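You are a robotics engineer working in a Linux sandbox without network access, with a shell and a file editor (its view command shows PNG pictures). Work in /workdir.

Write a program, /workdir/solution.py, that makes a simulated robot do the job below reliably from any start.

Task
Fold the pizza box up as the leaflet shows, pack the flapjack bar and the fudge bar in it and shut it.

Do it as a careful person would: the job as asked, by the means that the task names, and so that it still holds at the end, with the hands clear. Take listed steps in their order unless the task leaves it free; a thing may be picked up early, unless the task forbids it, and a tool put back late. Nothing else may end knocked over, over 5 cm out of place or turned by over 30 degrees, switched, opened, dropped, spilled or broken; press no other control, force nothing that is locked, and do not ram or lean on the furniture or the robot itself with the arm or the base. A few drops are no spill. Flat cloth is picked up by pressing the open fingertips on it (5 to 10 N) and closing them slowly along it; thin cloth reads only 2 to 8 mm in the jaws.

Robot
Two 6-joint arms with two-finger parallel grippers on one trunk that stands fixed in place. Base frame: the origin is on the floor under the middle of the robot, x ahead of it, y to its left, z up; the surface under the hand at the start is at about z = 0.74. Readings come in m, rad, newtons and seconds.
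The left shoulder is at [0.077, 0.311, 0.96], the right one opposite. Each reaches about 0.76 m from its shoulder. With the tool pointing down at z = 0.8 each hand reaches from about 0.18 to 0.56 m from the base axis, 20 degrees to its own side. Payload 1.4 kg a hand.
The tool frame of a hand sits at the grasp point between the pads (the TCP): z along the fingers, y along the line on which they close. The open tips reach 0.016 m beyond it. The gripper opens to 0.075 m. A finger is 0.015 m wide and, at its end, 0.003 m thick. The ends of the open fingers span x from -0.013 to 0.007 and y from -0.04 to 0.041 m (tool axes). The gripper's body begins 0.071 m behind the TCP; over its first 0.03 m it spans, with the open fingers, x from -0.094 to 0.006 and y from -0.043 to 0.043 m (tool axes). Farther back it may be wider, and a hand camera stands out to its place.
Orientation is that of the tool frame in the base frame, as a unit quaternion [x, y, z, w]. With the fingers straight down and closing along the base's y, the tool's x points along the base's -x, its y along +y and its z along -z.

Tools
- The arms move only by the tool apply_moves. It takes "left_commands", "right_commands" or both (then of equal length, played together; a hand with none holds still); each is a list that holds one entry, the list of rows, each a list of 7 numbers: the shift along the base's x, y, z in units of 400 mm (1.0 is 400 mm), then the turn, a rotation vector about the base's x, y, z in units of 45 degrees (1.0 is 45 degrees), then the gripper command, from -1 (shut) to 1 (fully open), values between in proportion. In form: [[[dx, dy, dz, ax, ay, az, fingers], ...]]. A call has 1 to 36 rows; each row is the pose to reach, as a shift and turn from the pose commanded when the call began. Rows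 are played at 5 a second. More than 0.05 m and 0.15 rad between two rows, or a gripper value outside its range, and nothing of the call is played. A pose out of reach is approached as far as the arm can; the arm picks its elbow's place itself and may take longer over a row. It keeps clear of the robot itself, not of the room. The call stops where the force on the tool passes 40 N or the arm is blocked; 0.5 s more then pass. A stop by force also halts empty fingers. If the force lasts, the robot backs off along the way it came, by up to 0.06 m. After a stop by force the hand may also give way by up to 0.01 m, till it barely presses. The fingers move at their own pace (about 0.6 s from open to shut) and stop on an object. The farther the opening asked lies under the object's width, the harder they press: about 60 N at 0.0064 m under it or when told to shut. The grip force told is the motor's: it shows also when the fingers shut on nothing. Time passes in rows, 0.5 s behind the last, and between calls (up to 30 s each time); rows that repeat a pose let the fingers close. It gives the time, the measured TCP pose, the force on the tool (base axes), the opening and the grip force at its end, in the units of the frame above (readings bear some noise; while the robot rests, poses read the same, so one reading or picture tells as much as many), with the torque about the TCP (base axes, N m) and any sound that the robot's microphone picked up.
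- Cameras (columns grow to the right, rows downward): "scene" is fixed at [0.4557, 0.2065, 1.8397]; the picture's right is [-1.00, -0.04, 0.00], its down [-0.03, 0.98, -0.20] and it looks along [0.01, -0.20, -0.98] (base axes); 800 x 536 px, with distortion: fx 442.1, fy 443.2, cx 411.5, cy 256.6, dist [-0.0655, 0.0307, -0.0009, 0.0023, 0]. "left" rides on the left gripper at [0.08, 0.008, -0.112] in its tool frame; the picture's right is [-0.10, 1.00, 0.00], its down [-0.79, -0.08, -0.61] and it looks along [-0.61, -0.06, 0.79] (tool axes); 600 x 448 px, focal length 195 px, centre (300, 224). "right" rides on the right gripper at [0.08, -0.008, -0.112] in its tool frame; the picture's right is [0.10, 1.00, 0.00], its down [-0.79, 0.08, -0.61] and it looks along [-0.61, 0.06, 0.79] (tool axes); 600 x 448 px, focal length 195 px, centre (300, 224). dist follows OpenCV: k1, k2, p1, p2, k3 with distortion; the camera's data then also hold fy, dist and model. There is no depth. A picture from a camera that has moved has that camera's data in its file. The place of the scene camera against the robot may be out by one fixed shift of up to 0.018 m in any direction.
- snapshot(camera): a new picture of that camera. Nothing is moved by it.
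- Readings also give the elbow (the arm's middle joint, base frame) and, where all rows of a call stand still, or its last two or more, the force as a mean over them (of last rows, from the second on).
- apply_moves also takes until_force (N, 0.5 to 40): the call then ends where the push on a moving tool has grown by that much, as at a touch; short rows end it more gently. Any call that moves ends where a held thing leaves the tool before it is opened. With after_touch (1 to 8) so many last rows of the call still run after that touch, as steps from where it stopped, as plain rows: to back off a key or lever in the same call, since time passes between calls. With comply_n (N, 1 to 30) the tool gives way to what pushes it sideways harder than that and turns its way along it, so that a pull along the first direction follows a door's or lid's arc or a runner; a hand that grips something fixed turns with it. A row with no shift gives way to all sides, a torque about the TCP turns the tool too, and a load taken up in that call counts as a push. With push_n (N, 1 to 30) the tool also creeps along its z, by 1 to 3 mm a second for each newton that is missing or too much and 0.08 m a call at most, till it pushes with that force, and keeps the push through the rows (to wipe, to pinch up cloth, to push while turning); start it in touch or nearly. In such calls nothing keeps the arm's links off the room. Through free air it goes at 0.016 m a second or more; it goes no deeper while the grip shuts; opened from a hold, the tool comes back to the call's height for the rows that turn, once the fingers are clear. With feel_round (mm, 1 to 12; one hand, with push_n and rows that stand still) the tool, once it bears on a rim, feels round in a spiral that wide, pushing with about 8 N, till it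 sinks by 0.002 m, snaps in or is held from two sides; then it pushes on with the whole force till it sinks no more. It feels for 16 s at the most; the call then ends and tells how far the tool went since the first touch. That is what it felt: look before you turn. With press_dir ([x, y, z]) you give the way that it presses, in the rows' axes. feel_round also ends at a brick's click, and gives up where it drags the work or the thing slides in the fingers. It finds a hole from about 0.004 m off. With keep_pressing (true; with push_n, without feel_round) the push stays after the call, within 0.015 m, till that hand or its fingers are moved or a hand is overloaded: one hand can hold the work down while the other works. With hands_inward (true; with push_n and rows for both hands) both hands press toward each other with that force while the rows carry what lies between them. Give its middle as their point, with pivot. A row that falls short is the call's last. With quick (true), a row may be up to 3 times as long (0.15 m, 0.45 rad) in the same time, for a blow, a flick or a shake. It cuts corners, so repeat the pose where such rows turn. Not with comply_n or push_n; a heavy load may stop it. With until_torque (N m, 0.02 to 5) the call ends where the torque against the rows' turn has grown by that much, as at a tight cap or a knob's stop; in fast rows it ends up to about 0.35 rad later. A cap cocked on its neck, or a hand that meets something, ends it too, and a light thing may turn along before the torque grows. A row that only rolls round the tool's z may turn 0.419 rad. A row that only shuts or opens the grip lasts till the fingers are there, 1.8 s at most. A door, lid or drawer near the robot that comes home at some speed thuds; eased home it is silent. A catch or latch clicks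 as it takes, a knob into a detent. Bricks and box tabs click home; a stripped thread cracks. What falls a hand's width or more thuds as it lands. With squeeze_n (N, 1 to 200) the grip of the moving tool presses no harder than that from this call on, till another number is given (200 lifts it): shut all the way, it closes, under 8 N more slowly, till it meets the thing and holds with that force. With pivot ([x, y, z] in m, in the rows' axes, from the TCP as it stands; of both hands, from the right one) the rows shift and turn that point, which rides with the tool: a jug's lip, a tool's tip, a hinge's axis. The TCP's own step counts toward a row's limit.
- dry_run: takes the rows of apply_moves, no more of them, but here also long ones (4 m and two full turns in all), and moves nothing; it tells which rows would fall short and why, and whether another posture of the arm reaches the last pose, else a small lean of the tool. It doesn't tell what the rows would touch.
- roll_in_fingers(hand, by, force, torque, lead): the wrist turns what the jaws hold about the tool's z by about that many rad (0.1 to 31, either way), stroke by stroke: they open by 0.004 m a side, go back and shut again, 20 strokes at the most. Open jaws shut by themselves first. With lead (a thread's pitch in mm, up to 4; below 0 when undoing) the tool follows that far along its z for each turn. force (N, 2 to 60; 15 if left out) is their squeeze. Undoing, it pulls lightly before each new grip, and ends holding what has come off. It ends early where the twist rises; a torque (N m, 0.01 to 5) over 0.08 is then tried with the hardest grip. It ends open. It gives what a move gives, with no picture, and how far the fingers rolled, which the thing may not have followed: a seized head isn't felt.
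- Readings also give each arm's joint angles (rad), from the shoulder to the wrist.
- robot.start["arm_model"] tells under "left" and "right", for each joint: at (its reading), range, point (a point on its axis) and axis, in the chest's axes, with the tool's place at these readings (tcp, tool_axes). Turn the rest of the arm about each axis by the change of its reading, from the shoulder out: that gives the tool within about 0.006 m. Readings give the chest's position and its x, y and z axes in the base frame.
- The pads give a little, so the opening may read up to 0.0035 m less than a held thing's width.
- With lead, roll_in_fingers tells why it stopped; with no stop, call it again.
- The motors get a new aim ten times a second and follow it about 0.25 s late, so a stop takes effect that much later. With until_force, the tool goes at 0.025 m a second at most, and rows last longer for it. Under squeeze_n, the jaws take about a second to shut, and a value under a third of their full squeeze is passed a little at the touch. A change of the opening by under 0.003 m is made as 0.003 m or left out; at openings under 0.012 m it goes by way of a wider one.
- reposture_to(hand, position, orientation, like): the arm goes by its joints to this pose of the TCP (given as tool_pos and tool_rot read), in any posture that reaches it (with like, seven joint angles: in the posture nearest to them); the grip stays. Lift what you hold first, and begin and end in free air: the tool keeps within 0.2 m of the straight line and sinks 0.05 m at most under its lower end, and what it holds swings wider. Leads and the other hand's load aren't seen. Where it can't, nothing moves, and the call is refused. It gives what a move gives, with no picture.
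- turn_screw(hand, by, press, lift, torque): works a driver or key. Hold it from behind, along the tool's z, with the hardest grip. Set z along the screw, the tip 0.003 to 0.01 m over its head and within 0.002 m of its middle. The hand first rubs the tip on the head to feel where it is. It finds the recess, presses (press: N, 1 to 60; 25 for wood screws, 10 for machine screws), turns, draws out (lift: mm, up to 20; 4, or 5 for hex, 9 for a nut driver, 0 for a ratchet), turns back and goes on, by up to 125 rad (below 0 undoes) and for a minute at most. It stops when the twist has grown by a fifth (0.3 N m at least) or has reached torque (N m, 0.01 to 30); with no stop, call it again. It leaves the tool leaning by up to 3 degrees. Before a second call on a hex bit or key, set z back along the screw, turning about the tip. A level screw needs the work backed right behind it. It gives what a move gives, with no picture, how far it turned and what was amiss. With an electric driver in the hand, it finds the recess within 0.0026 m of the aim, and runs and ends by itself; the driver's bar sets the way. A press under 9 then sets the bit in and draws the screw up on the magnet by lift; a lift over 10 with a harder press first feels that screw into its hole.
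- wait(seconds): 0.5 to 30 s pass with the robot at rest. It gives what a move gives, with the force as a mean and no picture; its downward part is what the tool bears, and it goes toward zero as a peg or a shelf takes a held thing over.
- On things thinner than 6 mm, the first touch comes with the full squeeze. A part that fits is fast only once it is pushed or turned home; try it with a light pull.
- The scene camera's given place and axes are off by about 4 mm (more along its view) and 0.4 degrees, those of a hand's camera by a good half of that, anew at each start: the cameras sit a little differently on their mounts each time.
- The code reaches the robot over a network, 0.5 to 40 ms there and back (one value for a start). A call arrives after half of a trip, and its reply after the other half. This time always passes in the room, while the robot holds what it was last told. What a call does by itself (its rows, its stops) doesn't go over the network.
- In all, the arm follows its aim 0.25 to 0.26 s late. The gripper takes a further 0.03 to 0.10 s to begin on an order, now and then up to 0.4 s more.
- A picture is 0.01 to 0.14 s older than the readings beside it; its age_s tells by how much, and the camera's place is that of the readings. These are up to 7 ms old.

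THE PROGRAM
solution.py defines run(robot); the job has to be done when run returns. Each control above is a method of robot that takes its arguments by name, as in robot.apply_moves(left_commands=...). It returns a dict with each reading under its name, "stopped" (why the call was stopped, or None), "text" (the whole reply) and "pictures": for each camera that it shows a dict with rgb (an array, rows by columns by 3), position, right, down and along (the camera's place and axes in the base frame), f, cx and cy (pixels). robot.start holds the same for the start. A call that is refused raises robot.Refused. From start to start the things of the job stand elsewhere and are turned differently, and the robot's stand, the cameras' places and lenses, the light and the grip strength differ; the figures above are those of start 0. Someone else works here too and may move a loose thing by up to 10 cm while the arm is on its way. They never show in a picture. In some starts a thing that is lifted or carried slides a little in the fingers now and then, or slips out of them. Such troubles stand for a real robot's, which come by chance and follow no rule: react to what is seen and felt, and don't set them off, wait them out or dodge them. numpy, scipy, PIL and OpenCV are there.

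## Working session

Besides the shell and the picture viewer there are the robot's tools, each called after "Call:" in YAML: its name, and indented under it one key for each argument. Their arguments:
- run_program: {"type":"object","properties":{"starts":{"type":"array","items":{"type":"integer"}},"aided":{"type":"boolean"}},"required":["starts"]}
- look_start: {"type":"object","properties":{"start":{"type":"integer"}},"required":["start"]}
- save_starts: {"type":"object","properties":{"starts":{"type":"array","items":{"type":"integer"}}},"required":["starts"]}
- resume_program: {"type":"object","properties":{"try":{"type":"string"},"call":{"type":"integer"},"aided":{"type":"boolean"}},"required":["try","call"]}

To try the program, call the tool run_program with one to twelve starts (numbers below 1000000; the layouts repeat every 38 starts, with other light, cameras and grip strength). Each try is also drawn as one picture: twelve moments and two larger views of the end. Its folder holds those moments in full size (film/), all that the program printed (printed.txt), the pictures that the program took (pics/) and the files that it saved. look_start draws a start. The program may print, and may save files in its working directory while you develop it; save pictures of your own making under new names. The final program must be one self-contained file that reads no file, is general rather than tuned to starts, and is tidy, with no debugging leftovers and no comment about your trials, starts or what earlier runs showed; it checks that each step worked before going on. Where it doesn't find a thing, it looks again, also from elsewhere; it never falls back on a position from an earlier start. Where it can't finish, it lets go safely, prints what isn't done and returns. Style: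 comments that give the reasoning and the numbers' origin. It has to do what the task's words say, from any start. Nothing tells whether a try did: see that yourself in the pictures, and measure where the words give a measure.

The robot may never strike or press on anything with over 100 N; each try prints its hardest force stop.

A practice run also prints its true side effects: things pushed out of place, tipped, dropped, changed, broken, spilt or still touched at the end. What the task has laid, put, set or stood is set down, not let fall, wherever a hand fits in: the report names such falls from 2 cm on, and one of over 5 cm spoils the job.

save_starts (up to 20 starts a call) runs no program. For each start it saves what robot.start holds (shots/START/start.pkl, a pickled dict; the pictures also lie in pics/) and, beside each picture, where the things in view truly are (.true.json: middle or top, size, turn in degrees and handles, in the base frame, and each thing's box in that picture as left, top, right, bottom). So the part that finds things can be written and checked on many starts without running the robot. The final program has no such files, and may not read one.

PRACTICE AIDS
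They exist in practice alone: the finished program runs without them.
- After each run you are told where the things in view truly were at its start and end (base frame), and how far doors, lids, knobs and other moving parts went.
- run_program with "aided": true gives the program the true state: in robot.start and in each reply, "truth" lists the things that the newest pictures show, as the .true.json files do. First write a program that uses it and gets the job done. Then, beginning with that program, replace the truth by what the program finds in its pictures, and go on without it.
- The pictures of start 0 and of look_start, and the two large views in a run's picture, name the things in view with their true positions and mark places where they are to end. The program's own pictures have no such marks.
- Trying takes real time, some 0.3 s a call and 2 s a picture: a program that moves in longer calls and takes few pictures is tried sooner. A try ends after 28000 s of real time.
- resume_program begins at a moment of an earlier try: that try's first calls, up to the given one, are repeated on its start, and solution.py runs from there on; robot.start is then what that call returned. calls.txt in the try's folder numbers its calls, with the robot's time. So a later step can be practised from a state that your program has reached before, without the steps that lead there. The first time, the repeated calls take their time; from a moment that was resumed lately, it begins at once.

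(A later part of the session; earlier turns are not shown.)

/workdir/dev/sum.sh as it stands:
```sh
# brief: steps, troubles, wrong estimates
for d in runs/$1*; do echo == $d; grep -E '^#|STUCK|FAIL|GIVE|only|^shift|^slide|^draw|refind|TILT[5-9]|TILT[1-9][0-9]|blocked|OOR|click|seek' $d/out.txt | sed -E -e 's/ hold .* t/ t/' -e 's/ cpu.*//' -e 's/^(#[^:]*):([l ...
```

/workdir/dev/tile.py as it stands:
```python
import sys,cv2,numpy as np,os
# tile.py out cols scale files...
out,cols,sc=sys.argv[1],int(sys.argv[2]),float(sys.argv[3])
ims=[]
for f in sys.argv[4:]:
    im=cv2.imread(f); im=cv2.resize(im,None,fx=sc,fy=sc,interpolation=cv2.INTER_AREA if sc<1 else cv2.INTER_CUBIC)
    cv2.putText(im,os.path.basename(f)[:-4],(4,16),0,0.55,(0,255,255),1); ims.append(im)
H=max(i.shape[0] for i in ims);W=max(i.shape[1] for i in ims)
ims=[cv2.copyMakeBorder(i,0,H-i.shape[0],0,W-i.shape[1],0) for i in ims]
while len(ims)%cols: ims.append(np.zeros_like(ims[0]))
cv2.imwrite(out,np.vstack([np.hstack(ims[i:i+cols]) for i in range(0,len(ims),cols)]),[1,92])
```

```bash
cd /workdir; cp solution.py dev/solution_103.py; sh dev/mk.sh; cat dev/e.py; sed -n 100,247p src/f_fold.py | cut -c1-330 | sed -n 60,148p
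```

```text
    shift=shift+0.9*err; return shift*min(1,most/np.linalg.norm(shift))
def settle(b,h,pt,shift,times=2,**kw):
    for _ in range(times):
        if np.linalg.norm(b.err)>2.5: shift=follow(b,h,[pt,pt],shift,**kw)
    return shift
# ---------------------------------------------------------------- folding a flap with two hands
def scoop_pose(J,L,angle,start,lean,gap=0,force=(0,0),w=34):
    """The outer pad behind a flap that stood at `start`: the flap's edge bears on the pad until the flap is the steeper of the two, then the fingertip bears on the flap. `force` is (toward the crease, round it)."""
    face=max(angle,90+lean); overlap=np.interp(angle,[35,80],[min(L*np.sin(np.radians(start))+THICK/2,14),14])
    tip=arc(L,angle)-arc(overlap,face)+arc(THICK/2*np.cos(np.radians(face-angle))+3*ramp(angle,95,150),face-90)
    return J.pose(1,tip+[gap,0],lean,w,arc(-force[0],angle)+arc(force[1],angle+90))
def plan_scoop(b,st,name,goal,draws=100):
    crease,L,span=FLAPS[name]; now=st.ang[name]; cards=[Card(with_angles(st,{name:a})) for a in(now,min(goal,100),goal)]; touch=(name,PANELS[name][0])
    def keys(h,sign,along,pitch,lean):
        J=Jaws(st,crease,h,sign,along,pitch); first=scoop_pose(J,L,now,now,lean,gap=9)
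        return [(first.but(Z*45),cards[0],()),(first,cards[0],touch),(scoop_pose(J,L,min(goal,100),now,lean),cards[1],touch),(scoop_pose(J,L,goal,now,lean),cards[2],touch)]
    def plan(h,part):
        def score(sign,along,pitch,lean): return rate(b,h,keys(h,sign,along,pitch,lean))-0.06*abs(pitch)-0.05*abs(lean+12)-0.2*max(45-now+lean,0)
        value,how=search(score,[1,-1],part,(-40,40),(-30,15),draws=draws//2)
        lo,hi=(-75,125 if st.ang['front']<5 else 60) if name[0]=='s' else (-290,-165)
        return value,[h]+how,keys(h,*how),((max(how[1]-reach,lo),min(how[1]+reach,hi)),(-68,68),0)
    cuts=np.linspace(*span,4); reach=110 if name[0]=='s' else 60
    return best_pair(b,st,[plan(h,tuple(cuts[i:i+2])) for h in HANDS for i in range(3)],draws)
def scoop(b,name,plan,goal,force=0,seconds=5):
    """Push a flap that stands ajar round to `goal` and keep it there, while the other hand holds the box."""
    _,(*how,lean),hold=plan; h=how[0]; crease,L,_=FLAPS[name]; take_hold(b,h,hold)
    st=b.est.box(); now=st.ang[name]; b.travel(h,scoop_pose(Jaws(st,crease,*how),L,now,now,lean,gap=9).but(Z*45))
    st=observe(b,h); J=Jaws(st,crease,*how); begin=now=max(st.ang[name],0); free=min(goal,130)
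    def pose(a,**k): return scoop_pose(J,L,a,now,lean,**k)
    def pushing(a): return pose(a,force=(np.interp(a,[25,60],[2,0]),np.interp(a,[0,90,150],[1,2.5,4])*min(0.3+(a-now)/40,1)))
    ears=[n for n in HINGES if PANELS[n][0]==name]; stood={name:(max(now-5,20),105)}
    b.outcomes=({**stood,**{n:(st.ang[n]-6,st.ang[n]+6) for n in ears}},{**stood,**dict.fromkeys(ears,(-50,8))})[:1+bool(force)]
    shift=follow(b,h,[pose(now,gap=9)],step=14)
    for end in([85] if begin<70<95<free else [])+[free]:
        rows=[pushing(a) for a in np.linspace(begin,end,int(abs(end-begin)/8)+2)]; shift=follow(b,h,rows,shift*0.7,most=12); begin=end; rep(b,h,'at%d'%end)
    if goal>free:
        rows=[pushing(a) for a in np.linspace(free,goal,4)[1:]]
        if force:
            rows=[rows[0].but(shift*[1,1,0],f=-J.out*4.5-Z*4)]
            for down in range(8,force+1,4):
                pt=pose(goal).but(shift*[1,1,0],f=-J.out*7-Z*down); b.go(h,*rows,pt,pt,step=6,again=1); rows=[]; rep(b,h,str(down))
                if b.here(h).point(pt.at)[2]<pt.point()[2]+1: break
        else: settle(b,h,rows[-1],follow(b,h,rows,shift*0.7,step=6,most=12),most=14)
    b.wait(seconds); rep(b,h,'held')
    back=min(max(rest_angle(goal),now),85); b.go(h,*[pose(a,force=(0,(a-100)/15)) for a in(130,105) if a<goal],pose(back,gap=6),pose(back,gap=6).but(Z*50),step=14,again=1,carry_on=True)
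    review(b,h)
# ---------------------------------------------------------------- the ears
SHUT=BALLS[BALLS[:,4]!=0]
EAR_ARM=45.
def ear_touch(st,name,angle,h,tilt,side,roll,low,twist,lead):
    """Shut fingers against the outer face of an ear: the fingertip's place, the tool's axes, the way to push, and where on the ear they bear (from its crease, above the side's)."""
    su,sv=(1 if name[0]=='f' else -1),(1 if name[-1]=='+' else -1); F,t=with_angles(st,{name:angle}).frames()[name]; push=unit(F[:,2]*[1,1,0])
    R=rot(cross(push,Z),lead)@rot(Z,su*sv*twist*(70-angle))@leaning(h,st.c+st.R@[88.2*su,86.6*sv,0],tilt,side,roll)
    L=(SHUT[:,:3]-TIP+4*X)@R.T@F; r=SHUT[:,3]; along,up=EAR_ARM+su*L[:,0],low+sv*L[:,1]
    deep=np.where((along<60+0.7*r)&(up<51+0.7*r),L[:,2]+r,-99); i=deep.argmax(); soft=np.exp((deep-deep[i])/1.5)
    return t+F@[(88.2+EAR_ARM)*su,(86.6+low)*sv,-deep[i]-THICK/2],R,push,soft@along/soft.sum(),soft@up/soft.sum(),deep[i]
def ear_pose(st,name,angle,*how,gap=0,up=0,push=0):
    p,R,n=ear_touch(st,name,angle,*how)[:3]; p[2]=max(p[2],TABLE+12)
    return Pt(p-n*gap+Z*up,R,0,TIP-4*X,n*push)
def plan_ear(b,st,name,goal=142,draws=100):
    touch=(name,'base','back','front'); start=st.ang[name]; stages=[a for a in(15,65,110,goal) if a>start]; cards=[Card(with_angles(st,{name:a})) for a in(start,*stages)]
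    def keys(*how): return [(ear_pose(st,name,start,*how,gap=9,up=60),cards[0],()),(ear_pose(st,name,start,*how,gap=4),cards[0],touch),*((ear_pose(st,name,a,*how),c,touch) for a,c in zip(stages,cards[1:]))]
    def tipping(*how):
        """A push high on the ear and near its crease tips the side wall. Early in the sweep that jams the ear's corner on the floor, late it bends the wall back out."""
        bear=np.array([ear_touch(st,name,a,*how)[3:] for a in(max(start,10),130)])
        return [16*(start<45),6]@np.maximum(bear[:,1]/np.maximum(bear[:,0],10)-0.45,0)+0.25*np.maximum(bear[:,2]-12,0).sum()
    def plan(h):
        score,how=search(lambda *x:rate(b,h,keys(h,*x))-tipping(h,*x)-0.04*np.hypot(*x[:2]),(-20,45),(-35,35),(-100,100),(11,28),(0,0.9),(0,25),draws=draws*3//2)
        return score,[h]+how,keys(h,*how),RIM if st.ang['front']>60 else ((-125,60) if name[0]=='f' else (-60,125),(-65,65),0)
    return best_pair(b,st,[plan(h) for h in HANDS],draws)
def fold_ear(b,name,plan,goal,seconds):
    """Sweep an ear round to `goal` with shut fingers, while the other hand holds the box."""
    _,how,hold=plan; h=how[0]; side=PANELS[name][0]; take_hold(b,h,hold)
    st=b.est.box(); b.travel(h,ear_pose(st,name,st.ang[name],*how,gap=9,up=60)); st=observe(b,h); start=last=st.ang[name]
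    def pose(a,**k): return ear_pose(st,name,a,*how,**k)
    b.outcomes=({name:(start-10,125),**({} if b.locked else {side:(st.ang[side]-13,st.ang[side]+5)})},)
    shift=follow(b,h,[pose(start,gap=9,up=60),pose(start,gap=9,up=3)],step=14,most=10)
    for end in(a for a in(50,goal) if a>start):
        rows=[pose(a,push=0.5+1.5*max(a,0)/140,up=np.interp(a,[0,70,140],[0,4,-1])) for a in np.linspace(last,end,int((end-last)/10)+2)]
        shift=follow(b,h,rows,shift*0.7,step=15,most=10); last=end; rep(b,h,'at%d'%end)
        if np.linalg.norm(b.err)>22: break
    else: settle(b,h,rows[-1],shift,most=12); b.wait(seconds); rep(b,h,'held')
    back=min(last-45,80); b.go(h,*(pose(a,push=1) for a in(140,120,100) if a<last-10),pose(back,gap=3,up=3),pose(back,gap=3,up=62),step=14,again=1,carry_on=True)
    review(b,h)
# ---------------------------------------------------------------- the front wall
def curled(total):
    """The three creases of the front as the inner wall goes round."""
    front=np.interp(total,[35,70,110,150,180,210,270],[0,10,42,72,82,87,90]); top=min(0.52*(total-front),90)
    return {'front':front,'top':top,'inner':total-front-top}
```

Call:
run_program:
  starts: [94,88]
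  aided: true

```text
start 94: the program ran to its end; ended at 1653 s after 716 calls; force stops 0; side effects: none; picture: runs/104_start94/film.png
truly, at the start (base frame, m): pizza box middle [0.367, -0.144, 0.741], turned 110.0 degrees; flapjack bar middle [0.492, 0.161, 0.748], turned -122.0 degrees; pizza box inside top [0.366, -0.145, 0.743], turned 110.0 degrees; fudge bar middle [0.583, 0.069, 0.748], turned -179.0 degrees; pizza box back wall middle [0.256, -0.185, 0.741], turned to -0.0 degrees (shut 90.0, open 0.0); pizza box right side middle [0.328, -0.038, 0.741], turned to 0.0 degrees (shut 90.0, open 0.0); pizza box right back ear middle [0.218, -0.079, 0.741], turned to 0.0 degrees (shut 90.0, open 0.0); pizza box left side middle [0.406, -0.251, 0.741], turned to 0.0 degrees (shut 90.0, open 0.0); pizza box left back ear middle [0.296, -0.291, 0.741], turned to 0.0 degrees (shut 90.0, open 0.0); pizza box front wall middle [0.478, -0.104, 0.741], turned to -0.0 degrees (shut 90.0, open 0.0); pizza box lid middle [0.15, -0.224, 0.741], turned to 0.0 degrees (shut 90.0, open 0.0); pizza box right front ear middle [0.438, 0.002, 0.741], turned to -0.0 degrees (shut 90.0, open 0.0); pizza box right lid wing middle [0.111, -0.129, 0.741], turned to 0.0 degrees (shut 90.0, open 0.0); pizza box wall top middle [0.506, -0.093, 0.741], turned to -0.0 degrees (shut 90.0, open 0.0); pizza box left front ear middle [0.517, -0.21, 0.741], turned to -0.0 degrees (shut 90.0, open 0.0); pizza box left lid wing middle [0.182, -0.322, 0.741], turned to 0.0 degrees (shut 90.0, open 0.0)
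truly, at the end (base frame, m): pizza box middle [0.425, 0.048, 0.741], turned 172.0 degrees; flapjack bar middle [0.454, 0.038, 0.751], turned 81.0 degrees; pizza box inside top [0.424, 0.047, 0.743], turned 172.0 degrees; fudge bar middle [0.385, 0.046, 0.751], turned 83.0 degrees; pizza box wall top middle [0.437, 0.136, 0.795], turned to 81.6 degrees (shut 90.0, open 0.0); pizza box front wall middle [0.438, 0.139, 0.768], turned to 89.5 degrees (shut 90.0, open 0.0); leaflet middle [0.594, -0.317, 0.873], turned -130.0 degrees; pizza box inner wall middle [0.437, 0.132, 0.769], turned to 97.5 degrees (shut 90.0, open 0.0); pizza box lid flap middle [0.436, 0.128, 0.766], turned to 86.6 degrees (shut 90.0, open 0.0); pizza box right side middle [0.339, 0.061, 0.768], turned to 89.6 degrees (shut 90.0, open 0.0); pizza box right lid wing middle [0.343, 0.057, 0.77], turned to 89.5 degrees (shut 90.0, open 0.0); pizza box lid middle [0.424, 0.042, 0.791], turned to 93.4 degrees (shut 90.0, open 0.0); pizza box right back ear middle [0.355, -0.03, 0.768], turned to 91.6 degrees (shut 90.0, open 0.0); pizza box back wall middle [0.411, -0.043, 0.768], turned to 88.8 degrees (shut 90.0, open 0.0)
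truly, parts that move: pizza box back wall turns from 90 (shut) to 0 (open) degrees: -0 at the start, -1 to 90.7 on the way, 88.8 at the end; pizza box right side turns from 90 (shut) to 0 (open) degrees: 0 at the start, 0 to 138.2 on the way, 89.6 at the end; pizza box right back ear turns from 90 (shut) to 0 (open) degrees: 0 at the start, -7.3 to 165.5 on the way, 91.6 at the end; pizza box left side turns from 90 (shut) to 0 (open) degrees: 0 at the start, 0 to 139.7 on the way, 89.6 at the end; pizza box left back ear turns from 90 (shut) to 0 (open) degrees: 0 at the start, -10.3 to 168.6 on the way, 91.5 at the end; pizza box front wall turns from 90 (shut) to 0 (open) degrees: -0 at the start, -1 to 91.1 on the way, 89.5 at the end; pizza box lid turns from 90 (shut) to 0 (open) degrees: 0 at the start, -4.1 to 93.4 on the way, 93.4 at the end; pizza box right front ear turns from 90 (shut) to 0 (open) degrees: -0 at the start, -7.3 to 156.1 on the way, 89.6 at the end
The box is folded, packed and shut.

start 88: the program ran to its end; ended at 1541 s after 672 calls; force stops 1, the hardest at 40 N; side effects: none; picture: runs/104_start88/film.png
truly, at the start (base frame, m): pizza box middle [0.374, -0.202, 0.741], turned 137.0 degrees; flapjack bar middle [0.54, -0.028, 0.748], turned 136.0 degrees; pizza box inside top [0.373, -0.203, 0.743], turned 137.0 degrees; fudge bar middle [0.672, -0.162, 0.748], turned -21.0 degrees; pizza box left back ear middle [0.376, -0.365, 0.741], turned to 0.0 degrees (shut 90.0, open 0.0); pizza box back wall middle [0.293, -0.289, 0.741], turned to -0.0 degrees (shut 90.0, open 0.0); pizza box left side middle [0.457, -0.279, 0.741], turned to 0.0 degrees (shut 90.0, open 0.0); pizza box left lid wing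 middle [0.289, -0.444, 0.741], turned to 0.0 degrees (shut 90.0, open 0.0); pizza box lid middle [0.216, -0.371, 0.741], turned to 0.0 degrees (shut 90.0, open 0.0); pizza box right front ear middle [0.371, -0.039, 0.741], turned to -0.0 degrees (shut 90.0, open 0.0); pizza box right back ear middle [0.211, -0.211, 0.741], turned to 0.0 degrees (shut 90.0, open 0.0); pizza box right side middle [0.291, -0.125, 0.741], turned to 0.0 degrees (shut 90.0, open 0.0); pizza box right lid wing middle [0.139, -0.304, 0.741], turned to 0.0 degrees (shut 90.0, open 0.0); leaflet middle [0.532, -0.54, 0.873], turned -122.0 degrees; pizza box left front ear middle [0.537, -0.193, 0.741], turned to -0.0 degrees (shut 90.0, open 0.0); pizza box front wall middle [0.455, -0.115, 0.741], turned to -0.0 degrees (shut 90.0, open 0.0)
truly, at the end (base frame, m): pizza box middle [0.443, -0.017, 0.741], turned -180.0 degrees; flapjack bar middle [0.444, 0.016, 0.751], turned -179.0 degrees; pizza box inside top [0.443, -0.018, 0.743], turned -180.0 degrees; fudge bar middle [0.451, -0.052, 0.751], turned 1.0 degrees; leaflet middle [0.532, -0.54, 0.873], turned -122.0 degrees; pizza box right back ear middle [0.386, -0.105, 0.768], turned to 90.7 degrees (shut 90.0, open 0.0); pizza box back wall middle [0.444, -0.109, 0.768], turned to 88.5 degrees (shut 90.0, open 0.0); pizza box wall top middle [0.442, 0.072, 0.795], turned to 82.8 degrees (shut 90.0, open 0.0); pizza box front wall middle [0.442, 0.075, 0.768], turned to 89.5 degrees (shut 90.0, open 0.0); pizza box inner wall middle [0.442, 0.068, 0.769], turned to 96.4 degrees (shut 90.0, open 0.0); pizza box right lid wing middle [0.361, -0.021, 0.77], turned to 89.1 degrees (shut 90.0, open 0.0); pizza box lid flap middle [0.442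, 0.064, 0.766], turned to 86.2 degrees (shut 90.0, open 0.0); pizza box right side middle [0.356, -0.017, 0.768], turned to 89.6 degrees (shut 90.0, open 0.0); pizza box lid middle [0.443, -0.023, 0.791], turned to 93.7 degrees (shut 90.0, open 0.0)
truly, parts that move: pizza box left back ear turns from 90 (shut) to 0 (open) degrees: 0 at the start, -16.3 to 161.3 on the way, 90.7 at the end; pizza box back wall turns from 90 (shut) to 0 (open) degrees: -0 at the start, -0.7 to 90.5 on the way, 88.5 at the end; pizza box left side turns from 90 (shut) to 0 (open) degrees: 0 at the start, 0 to 142.2 on the way, 89.6 at the end; pizza box left lid wing turns from 90 (shut) to 0 (open) degrees: 0 at the start, 0 to 152.5 on the way, 88.1 at the end; pizza box lid turns from 90 (shut) to 0 (open) degrees: 0 at the start, -1 to 93.7 on the way, 93.7 at the end; pizza box right front ear turns from 90 (shut) to 0 (open) degrees: -0 at the start, -5.4 to 149.4 on the way, 89.6 at the end; pizza box right back ear turns from 90 (shut) to 0 (open) degrees: 0 at the start, -5.3 to 162.4 on the way, 90.7 at the end; pizza box right side turns from 90 (shut) to 0 (open) degrees: 0 at the start, 0 to 137.2 on the way, 89.6 at the end
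The box is folded, packed and shut.
Out of order: the back wall went up only after the wings had been folded.
```

```bash
cd /workdir; sh dev/sum.sh 104_start88 90; echo; grep -n "lift the flap\|fold the back" runs/104_start88/out.txt | head -20
```

```text
== runs/104_start88
#clear away the flapjack 0 t42;seek flapjack 0.54 632,192,-4 true 639,202,748,176,0;#clear away the flapjack 0 t76;#clear away the fudge 0 t76;#clear away the fudge 0 t101;#pinch side+ 13r t107;#pinch side- 13r t161;#crease side+ 14l t221;#crease side+ 14l t246;#crease side- 14r t286;turn bear+ only -16 leaflet 125;shift 363,-200,49 -> 440,-65,68;#crease side+ 14l t362;turn bear+ only 4 leaflet 62;#turn bear+ 4r t387;#turn bear- 10r t456;#turn fear+ 12l t485;#turn fear- 9l t524;#lift inner 7l t556;#true side+ 10l t609;#true side- 14r t631;#turn fear- 14l t652;#true side+ 11l t692;#true side- 14r t717;roll the front only 1 leaflet 86;shift 430,-68,63 -> 395,-65,52;#true side+ 11l t770;roll the front only 6 leaflet 143;shift 401,-63,54 -> 395,-110,60;#roll the front 10l t821;click, click;#lift the flap 8r t890;#fold the back 6r t920;#fold the back 6r t962;#fold the back 10r t989;#fold the back 11r t1023; v94l FAIL 0.40/99 ERR flap:25~4;STUCK the box is not as expected;refind 0.80 396,-156,54 {};pinch wing+ only -16 leaflet 101;shift 394,-156,55 -> 500,25,52;#pinch wing+ 7r t1071;#pinch wing- 13r t1153;#crease wing+ 10l t1217;#crease wing- 14r t1248;#crease wing- 13r t1280;pinch flap only -9 leaflet 147;shift 494,18,56 -> 440,-20,90;#pinch flap 12r t1317;#raise the lid 6r t1336;#pack the flapjack 0 t1376;#pack the fudge 0 t1408;#shut the lid 13r t1441;#check the lid 0 t1500;
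Out of order: the back wall went up only after the wings had been folded.

245:#lift the flap 8:r,-1,-44,12  t890 cpu221
253:#fold the back 6:r,f,-1,-21,20,-30,-29,-3 hold 6,-1,0,15,-3,2 t920 cpu226
267:#fold the back 6:r,f,-1,-13,23,-30,-33,-4 hold 6,-1,0,15,-3,2 t962 cpu231
279:#fold the back 10:r,f,-1,-8,11,-25,-45,0 hold 6,-1,0,15,-3,2 t989 cpu236
291:#fold the back 11:r,f,-1,-14,0,-4,-45,-6 hold 21,30,0,16,0,1 t1023 cpu243
```

```bash
cd /workdir; sh dev/sum.sh 104_start94 90; ls runs/103_start94/pics | head -150 | grep png | tr '\n' ' '; cat src/e_watch.py | cut -c1-340
```

```text
== runs/104_start94
#clear away the flapjack 0 t33;#clear away the flapjack 0 t64;#clear away the fudge 0 t69;#clear away the fudge 0 t96;#pinch side+ 13r t100;pinch side+ only 13 leaflet 4;slide 365,-153,20 -> 365,-110,20 14 right -64,-2,0,2,-16;#pinch side+ 13r t159;#pinch side- 13r t178;#crease side+ 15l t245;#crease side- 15r t269;#crease side- 15r t299;#crease side- 15r t328;turn bear+ only -10 leaflet 41;shift 354,-120,20 -> 425,-35,38;#turn bear+ 8r t410;#turn bear- 6r t455;#turn fear+ 12l t487;turn fear- only -11 leaflet 93;shift 424,-34,37 -> 410,-50,60;#turn fear- 8l t567;#lift inner 10l t606;#true side+ 15l t640;#true side+ 11l t662;#turn fear- 14l t672;#true side- 14r t703;roll the front only 5 leaflet 42;shift 400,-56,60 -> 395,-95,60;#true side+ 15l t766;#true side- 11r t791;#roll the front 9l t820;11x OOR right other arm;STUCK an arm cannot follow its way;roll the front only 3 leaflet 64;shift 388,-13,63 -> 380,-65,68;#roll the front 8l t960;click, click;#true bear- 10r t1021;#lift the flap 8r t1063;#fold the back 8r t1087;#lay the lid back 14r t1134;pinch wing+ only -17 leaflet 16;shift 383,-63,69 -> 485,40,60;#pinch wing+ 12r t1165;pinch wing- only -1 leaflet 26;shift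 477,42,65 -> 500,40,52;#pinch wing- 13r t1258;#crease wing+ 14l t1318;#crease wing- 15r t1347;pinch flap only -13 leaflet 110;shift 499,42,49 -> 425,40,82;#crease wing- 13r t1401;#pinch flap 11r t1426;#raise the lid 5r t1450;#pack the flapjack 0 t1489;#pack the fudge 0 t1525;#shut the lid 8r t1550;#check the lid 0 t1610;
The box is folded, packed and shut.
000_left.png 000_right.png 000_scene.png 003_scene.png 004_left.png 005_right.png 008_left.png 011_left.png 015_right.png 018_right.png 020_scene.png 023_left.png 032_left.png 035_scene.png 038_left.png 051_left.png 054_scene.png 057_left.png 070_left.png 072_scene.png 074_right.png 082_right.png 085_right.png 092_right.png 096_left.png 103_left.png 107_right.png 113_right.png 115_right.png 122_right.png 124_right.png 131_right.png 138_right.png 140_right.png 145_left.png 152_left.png 156_left.png 160_right.png 169_right.png 174_left.png 179_left.png 183_right.png 188_left.png 198_left.png 202_left.png 204_left.png 209_left.png 214_right.png 222_right.png 226_right.png 229_right.png 231_right.png 233_right.png 238_right.png 242_left.png 250_left.png 252_left.png 257_right.png 262_right.png 264_right.png 269_left.png 276_left.png 279_left.png 281_left.png 284_left.png 291_left.png 293_left.png 297_left.png 303_left.png 308_left.png 310_left.png 316_left.png 318_left.png 321_left.png 323_left.png # ---------------------------------------------------------------- keeping track of the box
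CAMERA,GAZES=np.array([80.,0,-112]),np.array([unit(v) for v in([-0.2,0,0.98],[-0.33,0.4,0.87],[-0.33,-0.4,0.87])])
WIDE=(30,20,12,8,5,4,3)
def place_of(st): return np.array([*st.c[:2],azimuth(st.R[:,0])])
def placed(st,place): return State([*place[:2],TABLE],rot(Z,place[2]),st.ang)
def way(a,b):
    """The change of place and heading from a to b."""
    return np.array([b[0]-a[0],b[1]-a[1],wrap(b[2]-a[2])])
def leaning(h,p,tilt,side,roll):
    """Tool axes at p: fingers tilted away from the shoulder, tilted sideways, and rolled."""
    az=azimuth(p-shoulder(h)); return rot(heading(az),side)@pointing(az,tilt,roll)
def observe(b,camera,steady=True,options=({},)):
    """Take a picture and bring the belief up to date. Each option gives the ranges that some creases may now have; the one that fits best is taken.
    With `steady`, a box that has moved ends the step, whose plan no longer holds."""
    before=b.est.box(); vw=b.look(camera); b.eye=vw.p; prior=b.est; prior.loosen(creases=0.7); found=[]
    for wide in(False,True):
        for ranges in(*options,*(d for d in b.doubts if d not in options)):
            est=copy.deepcopy(prior)
            for name,(low,high) in ranges.items(): est.expect(name,(low+high)/2,(high-low)/4.5+1)
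            if wide: est.loosen(place=15,yaw=5,creases=5)
            seen=est.see(vw,WIDE,tries=8) if wide else est.see(vw)
            found.append((vw.score if seen else -1e6*(1+(seen is False))-len(found),seen,est))
            if seen and vw.share>0.88 and vw.miss<0.07*vw.count: break
        _,seen,b.est=max(found,key=lambda f:f[0])
        if seen is not False: break
    record(b,vw,seen); st=b.est.box()
    if seen is False: raise Lost('the box is not as expected')
    if steady and np.linalg.norm(way(place_of(before),place_of(st))*[1,1,3])>25: raise Stuck('the box has moved')
    if steady and max(abs(st.ang[n]-before.ang[n]) for n in HINGES)>25: raise Stuck('a crease has given way')
    return st
def go_to_view(b,h,target,rolls=(-100,100),eyes=(),near=None):
    """Bring the hand's camera to where the target shows above the fingers, away from the places in `eyes`, or near a given one."""
    card=Card(b.est.box()); other=b.bulk(OTHER[h])
    def pose(dx,dy,z,*lean):
        p=np.array([target[0]+dx,target[1]+dy,TABLE+z]); return Pt(p,leaning(h,p,*lean),OPEN)
    def score(*x):
        pt=pose(*x); eye=pt.point(CAMERA); sight=(target-eye)@pt.R; off=np.degrees(np.arccos(min((GAZES[:1 if near is None else 3]@unit(sight)).max(),1)))
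        novel=min([np.linalg.norm(eye-e) for e in eyes]+[150]) if near is None else -2*np.linalg.norm(eye-near)
        return min(b.spare(h,pt,card,None,other),22)-0.25*max(off-8,0)-0.5*max(off-16,0)*(near is not None)-0.04*abs(np.linalg.norm(sight)-220)-0.05*np.hypot(*x[3:5])+0.08*novel
    b.travel(h,pose(*search(score,(-200,200),(-200,200),(70,190),(-15,45),(-25,25),rolls)[1]))
def panel_middle(st,name):
    R,t=st.frames()[name]; return t+R[:,:2]@POLY[NAMES.index(name)].mean(0)
def review(b,h):
    """See which of the outcomes (options as for observe) a step has had; look from elsewhere while a crease is unclear."""
    options=b.outcomes or({},); b.est.loosen(place=6,yaw=2,creases=1.5); eyes=[]; st=observe(b,h,False,options); b.outcomes=()
    for _ in range(4):
        unsure=[n for n in options[0] if b.est.doubt(n)>(4 if len(eyes)<2 else 7) and n!='top']
        if not unsure: break
        eyes.append(b.eye); go_to_view(b,h,panel_middle(st,max(unsure,key=b.est.doubt)),eyes=eyes); st=observe(b,h,False)
    return st
def take_stock(b):
    """See what has come of a step that was broken off."""
    target=panel_middle(b.est.box(),next(iter(b.outcomes[0]),'base')); h='left' if target[1]>0 else 'right'
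    b.travel(OTHER[h],rest_pose(OTHER[h])); go_to_view(b,h,target); b.est.loosen(place=10,yaw=4); review(b,h)
def scene_views(b):
    """Pictures of the scene camera, with the arms swung further aside each time, as they may hide what is looked for."""
    for swing in(20,65,-10):
        for h in HANDS:
            pt=rest_pose(h,swing)
            if np.linalg.norm(b.aim[h].tcp-pt.tcp)>5: b.go(h,pt,free=True)
        yield b.look('scene')
def calibrate(b,hands=HANDS):
    """Two pictures of the box with the wrist rolled either way tell a hand's errors from its camera's."""
    views=[]
    for h in hands:
        for rolls in((-75,-30),(30,75)):
            st=b.est.box(); go_to_view(b,h,st.c+st.R[:,0]*(50 if h=='left' else -60),rolls); views.append(b.look(h)); b.est.see(views[-1],WIDE,tries=10); record(b,views[-1],None)
        b.travel(h,rest_pose(h))
    return views
def survey(b):
    """Find the blank, the bars, the leaflet and the table's edge."""
    finders={'blank':(0.6,lambda vw:find_box(vw,b.est.box(),np.arange(0,360,8))),'leaflet':(0.9,find_leaflet),**{n:(0.5,lambda vw,n=n:find_bar(vw,n)) for n in BARS}}
    found={n:(-np.inf,) for n in finders}; views=[]; b.est.locate((400,-130,0),30)
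    for vw in scene_views(b):
        views.append(vw)
        for n,(enough,find) in finders.items():
            if found[n][0]<enough: found[n]=max(found[n],find(vw))
        if all(found[n][0]>=finders[n][0] for n in finders): break
    log('survey',len(views),*('%s %.2f %s'%(n[:4],v[0],I(v[1:])) for n,v in found.items()))
    views+=[b.look(h) for h in HANDS]
    if found['blank'][0]<0.15: found['blank']=max(map(finders['blank'][1],views[-2:]))
    if found['blank'][0]<0.15: raise Stuck('the blank was not found')
    b.est.locate(found['blank'][1:],8)
    b.room=Room(find_edge(views)[1:],found['leaflet'][1:],{n:found[n][1:] for n in BARS if found[n][0]>0.25})
    b.est.see(views[-3]); record(b,views[-3],None); views=views[:-2]+calibrate(b); b.room.edge=find_edge(views)[1:]; log('edge',I(b.room.edge))
    for n in list(b.room.bars): b.room.bars[n]=max(find_bar(b.est.view('scene',vw.pic,None),n) for vw in views if vw.name=='scene')[1:]
def refind(b):
    """With the arms out of the way, find the box wherever it has got to, then see it from near."""
    st=b.est.box(); best=(-np.inf,)
    for vw in scene_views(b):
        for ranges in(*(b.outcomes or[{}]),*b.doubts):
            guess=st.copy(); guess.ang.update({n:np.mean(r) for n,r in ranges.items()})
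            best=max(best,(*find_box(vw,guess,place_of(st)[2]+np.arange(-48,49,8)),ranges),key=lambda f:f[0])
        if best[0]>0.5: break
    log('refind %.2f'%best[0],I(best[1:4]),best[4])
    for n,free in zip(HINGES,b.est.free):
        low,high=best[4].get(n,(st.ang[n]-7,st.ang[n]+7))
        if free and abs(low+high)>6: b.est.expect(n,(low+high)/2,(high-low)/4.5+1)
    if best[0]>0.1: b.est.locate(best[1:4],8)
    calibrate(b,['right'])
```

```bash
cd /workdir; P=runs/103_start94/pics; python3 dev/tile.py view/a.jpg 5 0.55 $P/145_left.png $P/152_left.png $P/156_left.png $P/160_right.png $P/169_right.png $P/174_left.png $P/179_left.png $P/183_right.png $P/188_left.png $P/198_left.png $P/202_left.png $P/204_left.png $P/209_left.png $P/214_right.png $P/222_right.png $P/226_right.png $P/229_right.png $P/231_right.png $P/233_right.png $P/238_right.png; sed -n '138,270p' runs/103_start94/calls.txt | awk '{printf "%s:%s%s ", $1,$2,substr($4,1,1)}'
```

```text
138:301.3a 139:305.8w 140:308.6a 141:308.6s 142:340.9a 143:342.9a 144:345.2a 145:345.2s 146:346.9a 147:349.6a 148:352.4a 149:354.1a 150:354.1s 151:362.9a 152:366.0a 153:366.0s 154:367.7a 155:369.2a 156:376.2a 157:377.9a 158:377.9s 159:379.8a 160:382.9a 161:388.4a 162:389.4a 163:390.1a 164:390.8a 165:395.4w 166:399.3a 167:399.3s 168:400.8r 169:405.6a 170:405.6s 171:409.8a 172:409.9s 173:417.8a 174:419.7a 175:422.9a 176:426.6a 177:426.6s 178:428.6a 179:430.1a 180:432.4a 181:432.4s 182:434.4a 183:436.5a 184:439.6a 185:440.8a 186:441.7a 187:446.2w 188:449.3a 189:449.4s 190:454.2a 191:455.1a 192:455.1s 193:463.1a 194:465.6a 195:465.6s 196:471.4a 197:471.4s 198:475.2a 199:475.2s 200:482.4a 201:486.3a 202:488.6a 203:488.6s 204:490.4a 205:491.9a 206:495.4a 207:495.5s 208:497.7a 209:499.6a 210:502.5a 211:503.4a 212:505.9w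 213:508.7a 214:508.7s 215:513.2a 216:513.2s 217:539.0a 218:540.9a 219:543.2a 220:543.3s 221:545.4a 222:548.1a 223:551.3a 224:553.2a 225:553.2s 226:562.5a 227:562.6s 228:564.5a 229:566.0a 230:570.4a 231:570.4s 232:572.4a 233:574.1a 234:576.9a 235:577.8a 236:580.3w 237:583.1a 238:583.1s 239:587.9a 240:588.7a 241:588.7s 242:592.2a 243:592.2s 244:604.7a 245:604.7s 246:606.6a 247:609.6a 248:612.3a 249:613.3a 250:615.8w 251:618.5a 252:618.5s 253:625.4a 254:625.5s 255:628.2a 256:630.8a 257:636.1a 258:636.1s 259:638.1a 260:642.1a 261:644.9a 262:647.8a 263:647.8s 264:649.8a 265:653.2a 266:655.8a 267:658.6a 268:658.6s 269:664.9a 270:664.9s 
```

View /workdir/view/a.jpg

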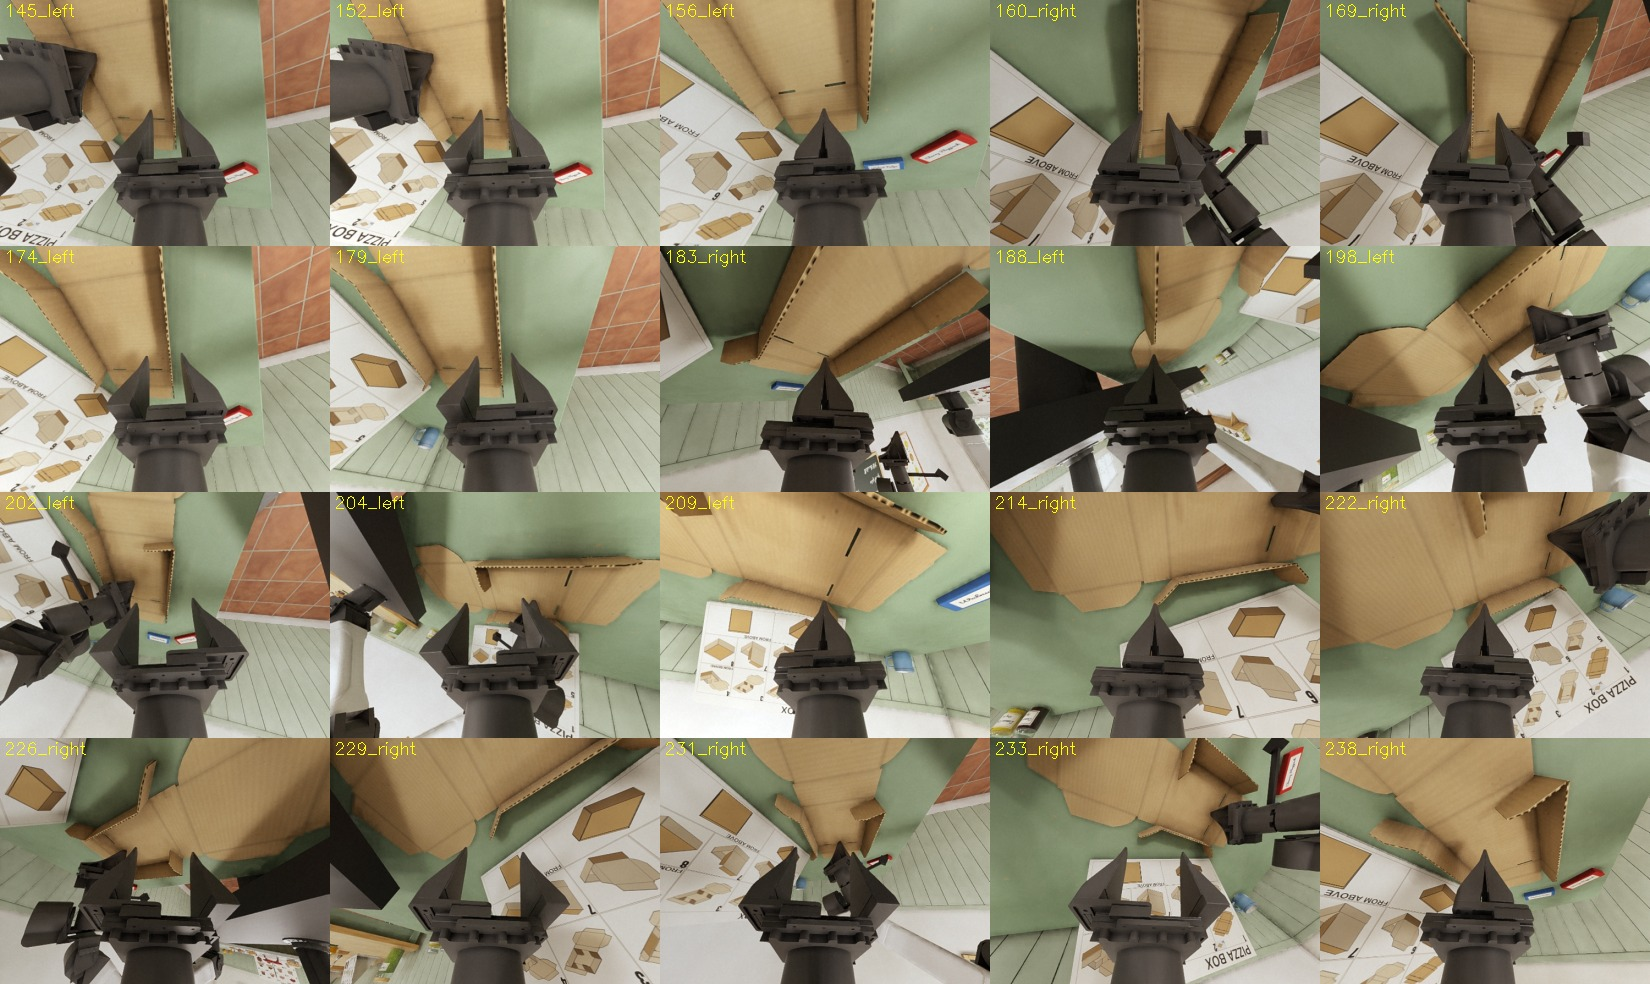

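```bash
cd /workdir; sed -n 245,306p runs/104_start88/out.txt | cut -c1-170; sed -n 14,75p src/h_lid.py | cut -c1-340
```

```text
#lift the flap 8:r,-1,-44,12  t890 cpu221
  v77r  0.73/138  
    catch r -338,-44,-1 e -1,1,0 F -3,-5,19 w49/13 | 
    d5 50,44,47 r -315,-37,-1 e -2,8,3 F -2,-3,15 w38/12 | flap=49
  v78r  0.75/105 flap=18 
  v79r  0.97/89  
  v80r  0.90/55  
@27 919.5
#fold the back 6:r,f,-1,-21,20,-30,-29,-3 hold 6,-1,0,15,-3,2 t920 cpu226
  v81l  0.89/221  
    hold l 5,3,-1 e -3,5,-4 F -2,-2,21 w0/43 | 
  v82r  0.85/73  
    down r -368,-21,3 e -1,0,-1 F 1,1,1 w43/0 | 
    in r -333,-20,21 e -3,1,-3 F -3,-5,-2 w37/1 | flap=27
    grasp r -324,-19,25 e 4,3,0 F 0,3,-1 w2/38 | lid=3 flap=56
   !! row 9 (right hand): the held thing left the tool|os 
    23 r -320,-23,119 e -8,-2,4 F -1,-1,-1 w0/28 | lid=-0 flap=26
    back r -337,-26,24 e -5,-5,1 F 2,5,3 w0/28 | 
  v83r  0.80/84 flap=20 ERR flap:28~5
  v84r  0.94/93  ERR flap:28~4
  v85r  0.91/73  ERR flap:25~3
@28 961.8
#fold the back 6:r,f,-1,-13,23,-30,-33,-4 hold 6,-1,0,15,-3,2 t962 cpu231
  v86r  0.82/68  ERR flap:25~3
    down r -369,-13,7 e -2,-1,2 F 1,0,2 w43/0 | 
    in r -332,-10,20 e -1,3,-3 F -2,-2,-3 w37/0 | flap=26
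    grasp r -330,-16,24 e 0,-2,1 F -1,-1,1 w4/5 | lid=2 flap=52
   !! row 10 (right hand): the held thing left the tool|o 
    23 r -321,-11,113 e -7,2,-1 F -2,-2,-2 w0/43 | lid=0 flap=26 B395,-104,58
    back r -337,-14,23 e -4,-1,0 F 0,2,2 w0/43 | 
  v87r  0.39/38 flap=20 B385,-121,57 ERR flap:29~13
  v88r  0.91/135  ERR flap:27~4
  v89r  0.87/130  
@29 989.0
#fold the back 10:r,f,-1,-8,11,-25,-45,0 hold 6,-1,0,15,-3,2 t989 cpu236
  v90r  0.75/47  ERR flap:26~6
    down r -368,-7,6 e -1,1,1 F 0,1,0 w43/0 | 
    in r -335,-7,17 e 1,2,-2 F -3,-1,-1 w36/0 | 
    grasp r -332,-7,21 e 3,2,2 F 0,0,-1 w3/15 | flap=44 B390,-118,57
   !! row 10 (right hand): the held thing left the tool|o 
    23 r -323,-6,111 e -7,2,-2 F -2,-3,-2 w0/43 | flap=26 B404,-139,55
    back r -340,-7,18 e -3,1,-1 F 1,2,1 w0/43 | 
  v91r none 0.26/4 flap=20 B393,-153,55 ERR B-8,30,3 lid:5~5 flap:29~8
  v92r  0.73/161  
  v93r  0.94/87  ERR flap:25~4
@30 1022.9
#fold the back 11:r,f,-1,-14,0,-4,-45,-6 hold 21,30,0,16,0,1 t1023 cpu243
  v94l FAIL 0.40/99  ERR flap:25~4
STUCK the box is not as expected
refind 0.80 396,-156,54 {}
  v95r none 0.83/217  
  v96r none 0.92/171  
@31 1053.2
pinch wing+ only -16 leaflet 101
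  places 1 best 10
shift 394,-156,55 -> 500,25,52 4:s,l,-1,0,0,0 side+ 1
  v97l  0.74/159  
    grasp l 2,90,34 e 2,3,-3 F 1,2,0 w3/10 | 
    there l 213,108,35 e 1,4,-2 F -1,0,1 w3/10 | B494,29,52 TILT1
  v98l  0.75/165  
@32 1070.8
#pinch wing+ 7:r,1,-267,11  t1071 cpu249
def lay_lid(b,plan):
    """Lay the lid back on the table, which has to bear it while its wings and its flap are creased."""
    _,(h,*how),hold=plan; take_hold(b,h,hold)
    st=b.est.box(); b.travel(h,lay_pose(st,h,lid_angle(st)+15,*how)); st=observe(b,h); now=lid_angle(st); pt=lay_pose(st,h,0,*how,press=6)
    b.outcomes=({'back':(-2,10),'lid':(-6,4)},{'back':(8,now+5),'lid':(-8,8)})
    b.go(h,*(lay_pose(st,h,a,*how) for a in np.linspace(now+10,0,8)),pt,pt,step=12,again=1); rep(b,h,'laid'); b.wait(4*b.tries['lay the lid back'])
    b.go(h,*(lay_pose(st,h,a,*how) for a in(0,10,20,now+15)),step=12,again=1); review(b,h)
def wing_pose(st,total,goal,name,h,sign,reach,first,last,w=24,out=0,pull=0):
    """The jaws astride a standing wing. They close along the back crease, so the wing may pivot between the pads as the lid rises."""
    F,t=with_angles(st,{**raised(total),name:90}).frames()[name]; p=t+F@[-144.6-reach-pull,np.sign(PANELS[name][1][1])*(82+26),0]
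    y=st.R[:,1]*sign; R=rot(st.R[:,1],first+(last-first)*total/goal)@np.array([cross(y,-Z),y,-Z]).T
    return Pt(p-R[:,2]*out,R,w,(-3,0,4),-F[:,0]*pull/3)
def flap_pose(st,total,goal,name,h,sign,along,pitch,pivot,first,last,w=24,out=0,pull=0):
    """The jaws astride the raised edge of the lid's flap, 20 mm deep. On the way in, the outer fingertip passes under that edge, close to the table."""
    lean=first+(last-first)*total/goal; J=Jaws(st,'back',h,sign,along,pitch+pivot*total/goal)
    if out: return J.pose(1,arc(226,total)+[np.interp(out,[10,25],[34,50]),np.interp(out,[25,50],[3.5,43])],lean,w*1.2)
    return J.pose(0,arc(226+pull,total)+arc(25,90+lean),lean,w*1.2,arc(pull/2,total))
# The part that is gripped, the hand's pose, how far the lid is raised and how far it is let back, and the ranges of the pose's arguments.
Lift=namedtuple('Lift','parts pose goal rest ranges')
BY_FLAP=Lift(['flap'],flap_pose,93,0,((-40,40),(-45,45),(-35,35),(-45,-20),(-15,20)))
BY_WING=Lift(['wing+','wing-'],wing_pose,80,0.55,((100,138),(-35,15),(-15,45)))
def plan_raise(b,st,lift,draws=100):
    stages=np.array([0,0.5,1,lift.rest])*lift.goal; cards=[Card(with_angles(st,raised(a))) for a in stages]
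    def keys(name,*how):
        def pose(k,**kw): return lift.pose(st,stages[k],lift.goal,name,*how,**kw)
        return [(pose(0,w=36,out=50),cards[0],()),(pose(0,w=36,out=25),cards[0],(name,'flap')),*((pose(k,w=10),cards[k],(name,'flap')) for k in range(3)),(pose(3,w=30,out=50),cards[3],())]
    def plan(h):
        def score(name,sign,*x): return rate(b,h,keys(name,h,sign,*x))-(0.2*x[2]+0.03*x[1] if lift is BY_WING else np.abs(np.subtract(x,[0,0,0,-45,6]))@[0.03,0.08,0.06,0.15,0.1])
        value,(name,*how)=search(score,lift.parts,[1,-1],*lift.ranges,draws=2*draws)
        return value,[h,name]+how,keys(name,h,*how),FLOOR
    return best_pair(b,st,[plan(h) for h in HANDS],draws)
def plan_handle(b,st,draws=100):
    """A pinch that lifts the flap's edge, at a place where the lid can then be raised by it."""
    worth,how=plan_pinch(b,st,'flap',draws)
    return min(worth,plan_raise(b,with_angles(st,{'flap':22}),BY_FLAP,draws)[0]) if worth>-15 else worth,how
def raise_lid(b,plan,lift):
    """Fold the back wall up: lift the lid, pulling a little so that its own crease stays straight, keep it up, and let it back."""
    _,(h,name,*how),hold=plan; take_hold(b,h,hold)
    def pose(a,**k): return lift.pose(st,a,lift.goal,name,h,*how,**k)
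    st=b.est.box(); b.travel(h,pose(0,w=36,out=50)); st=observe(b,h)
    if lift is BY_WING: b.outcomes=({'back':(5,45),'lid':(-5,5)},{'back':(-2,8),name:(40,100)})
    else: b.outcomes=({'back':(-2,8),'lid':(-5,5),name:(12,45)},{'back':(8,45),'lid':(-5,15),name:(12,45)})
    shift=follow(b,h,[pose(0,w=36,out=25)],step=14); rep(b,h,'down'); shift=follow(b,h,[pose(0,w=32,out=10),pose(0,w=30)],shift*0.8,step=8); rep(b,h,'in'); shut=pose(0,w=0).but(shift*0.5)
    b.go(h,shut,shut,shut,shut,step=3,squeeze_n=8); rep(b,h,'grasp'); last=0
    for a in np.linspace(0,lift.goal,5)[1:]:
        if b.width(h)<1.2: break
        shift=follow(b,h,[pose(t,w=0,pull=4) for t in np.linspace(last,a,6)[1:]],shift*0.7,step=14,most=14); last=a; rep(b,h,'%.0f'%a)
    else: b.back_folded|=lift is BY_FLAP and b.width(h)>1.2; b.wait(5 if lift.rest else 1)
    rest=last*lift.rest; b.go(h,*(pose(a,w=0,pull=2) for a in np.linspace(last,rest,10)[1:]),step=16,again=1,carry_on=True); rep(b,h,'back')
    b.go(h,pose(rest,w=26),pose(rest,w=30,out=25),pose(rest,w=30,out=50),step=14,squeeze_n=200,again=1,carry_on=True)
    review(b,h)
def lid_fold(st):
    """The angle of the lid's own crease if an earlier go has creased it, else 0."""
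    return st.ang['lid']*(st.ang['lid']>20)
def lid_pose(J,fold,total,lean,gap=0,push=0):
    """Shut fingers behind the lid: under its front edge at first, then sliding down to its middle.
    Once the lid's crease has been folded it gives before the back wall rises, so the fingers push next to it until the wall is upright."""
    face=max(total,104+lean); inset=np.interp(total,*(([70,100,min(90+fold,146),156],[42,155,155,93]) if fold else ([10,40,70,115],[32,40,42,93])))
    tip=arc(53,raised(total,fold)['back'])+arc(173,total)-arc(inset,face)+arc(1.3+3*np.cos(np.radians(face-90-lean)),face-90)
    return J.pose(0,(tip[0]+gap,max(tip[1],5)),lean,0,arc(push,total+90))
def overhang(st):
    """How far outside the lid the fingers must come down: beyond the flap, and beyond a back wall that leans out."""
```

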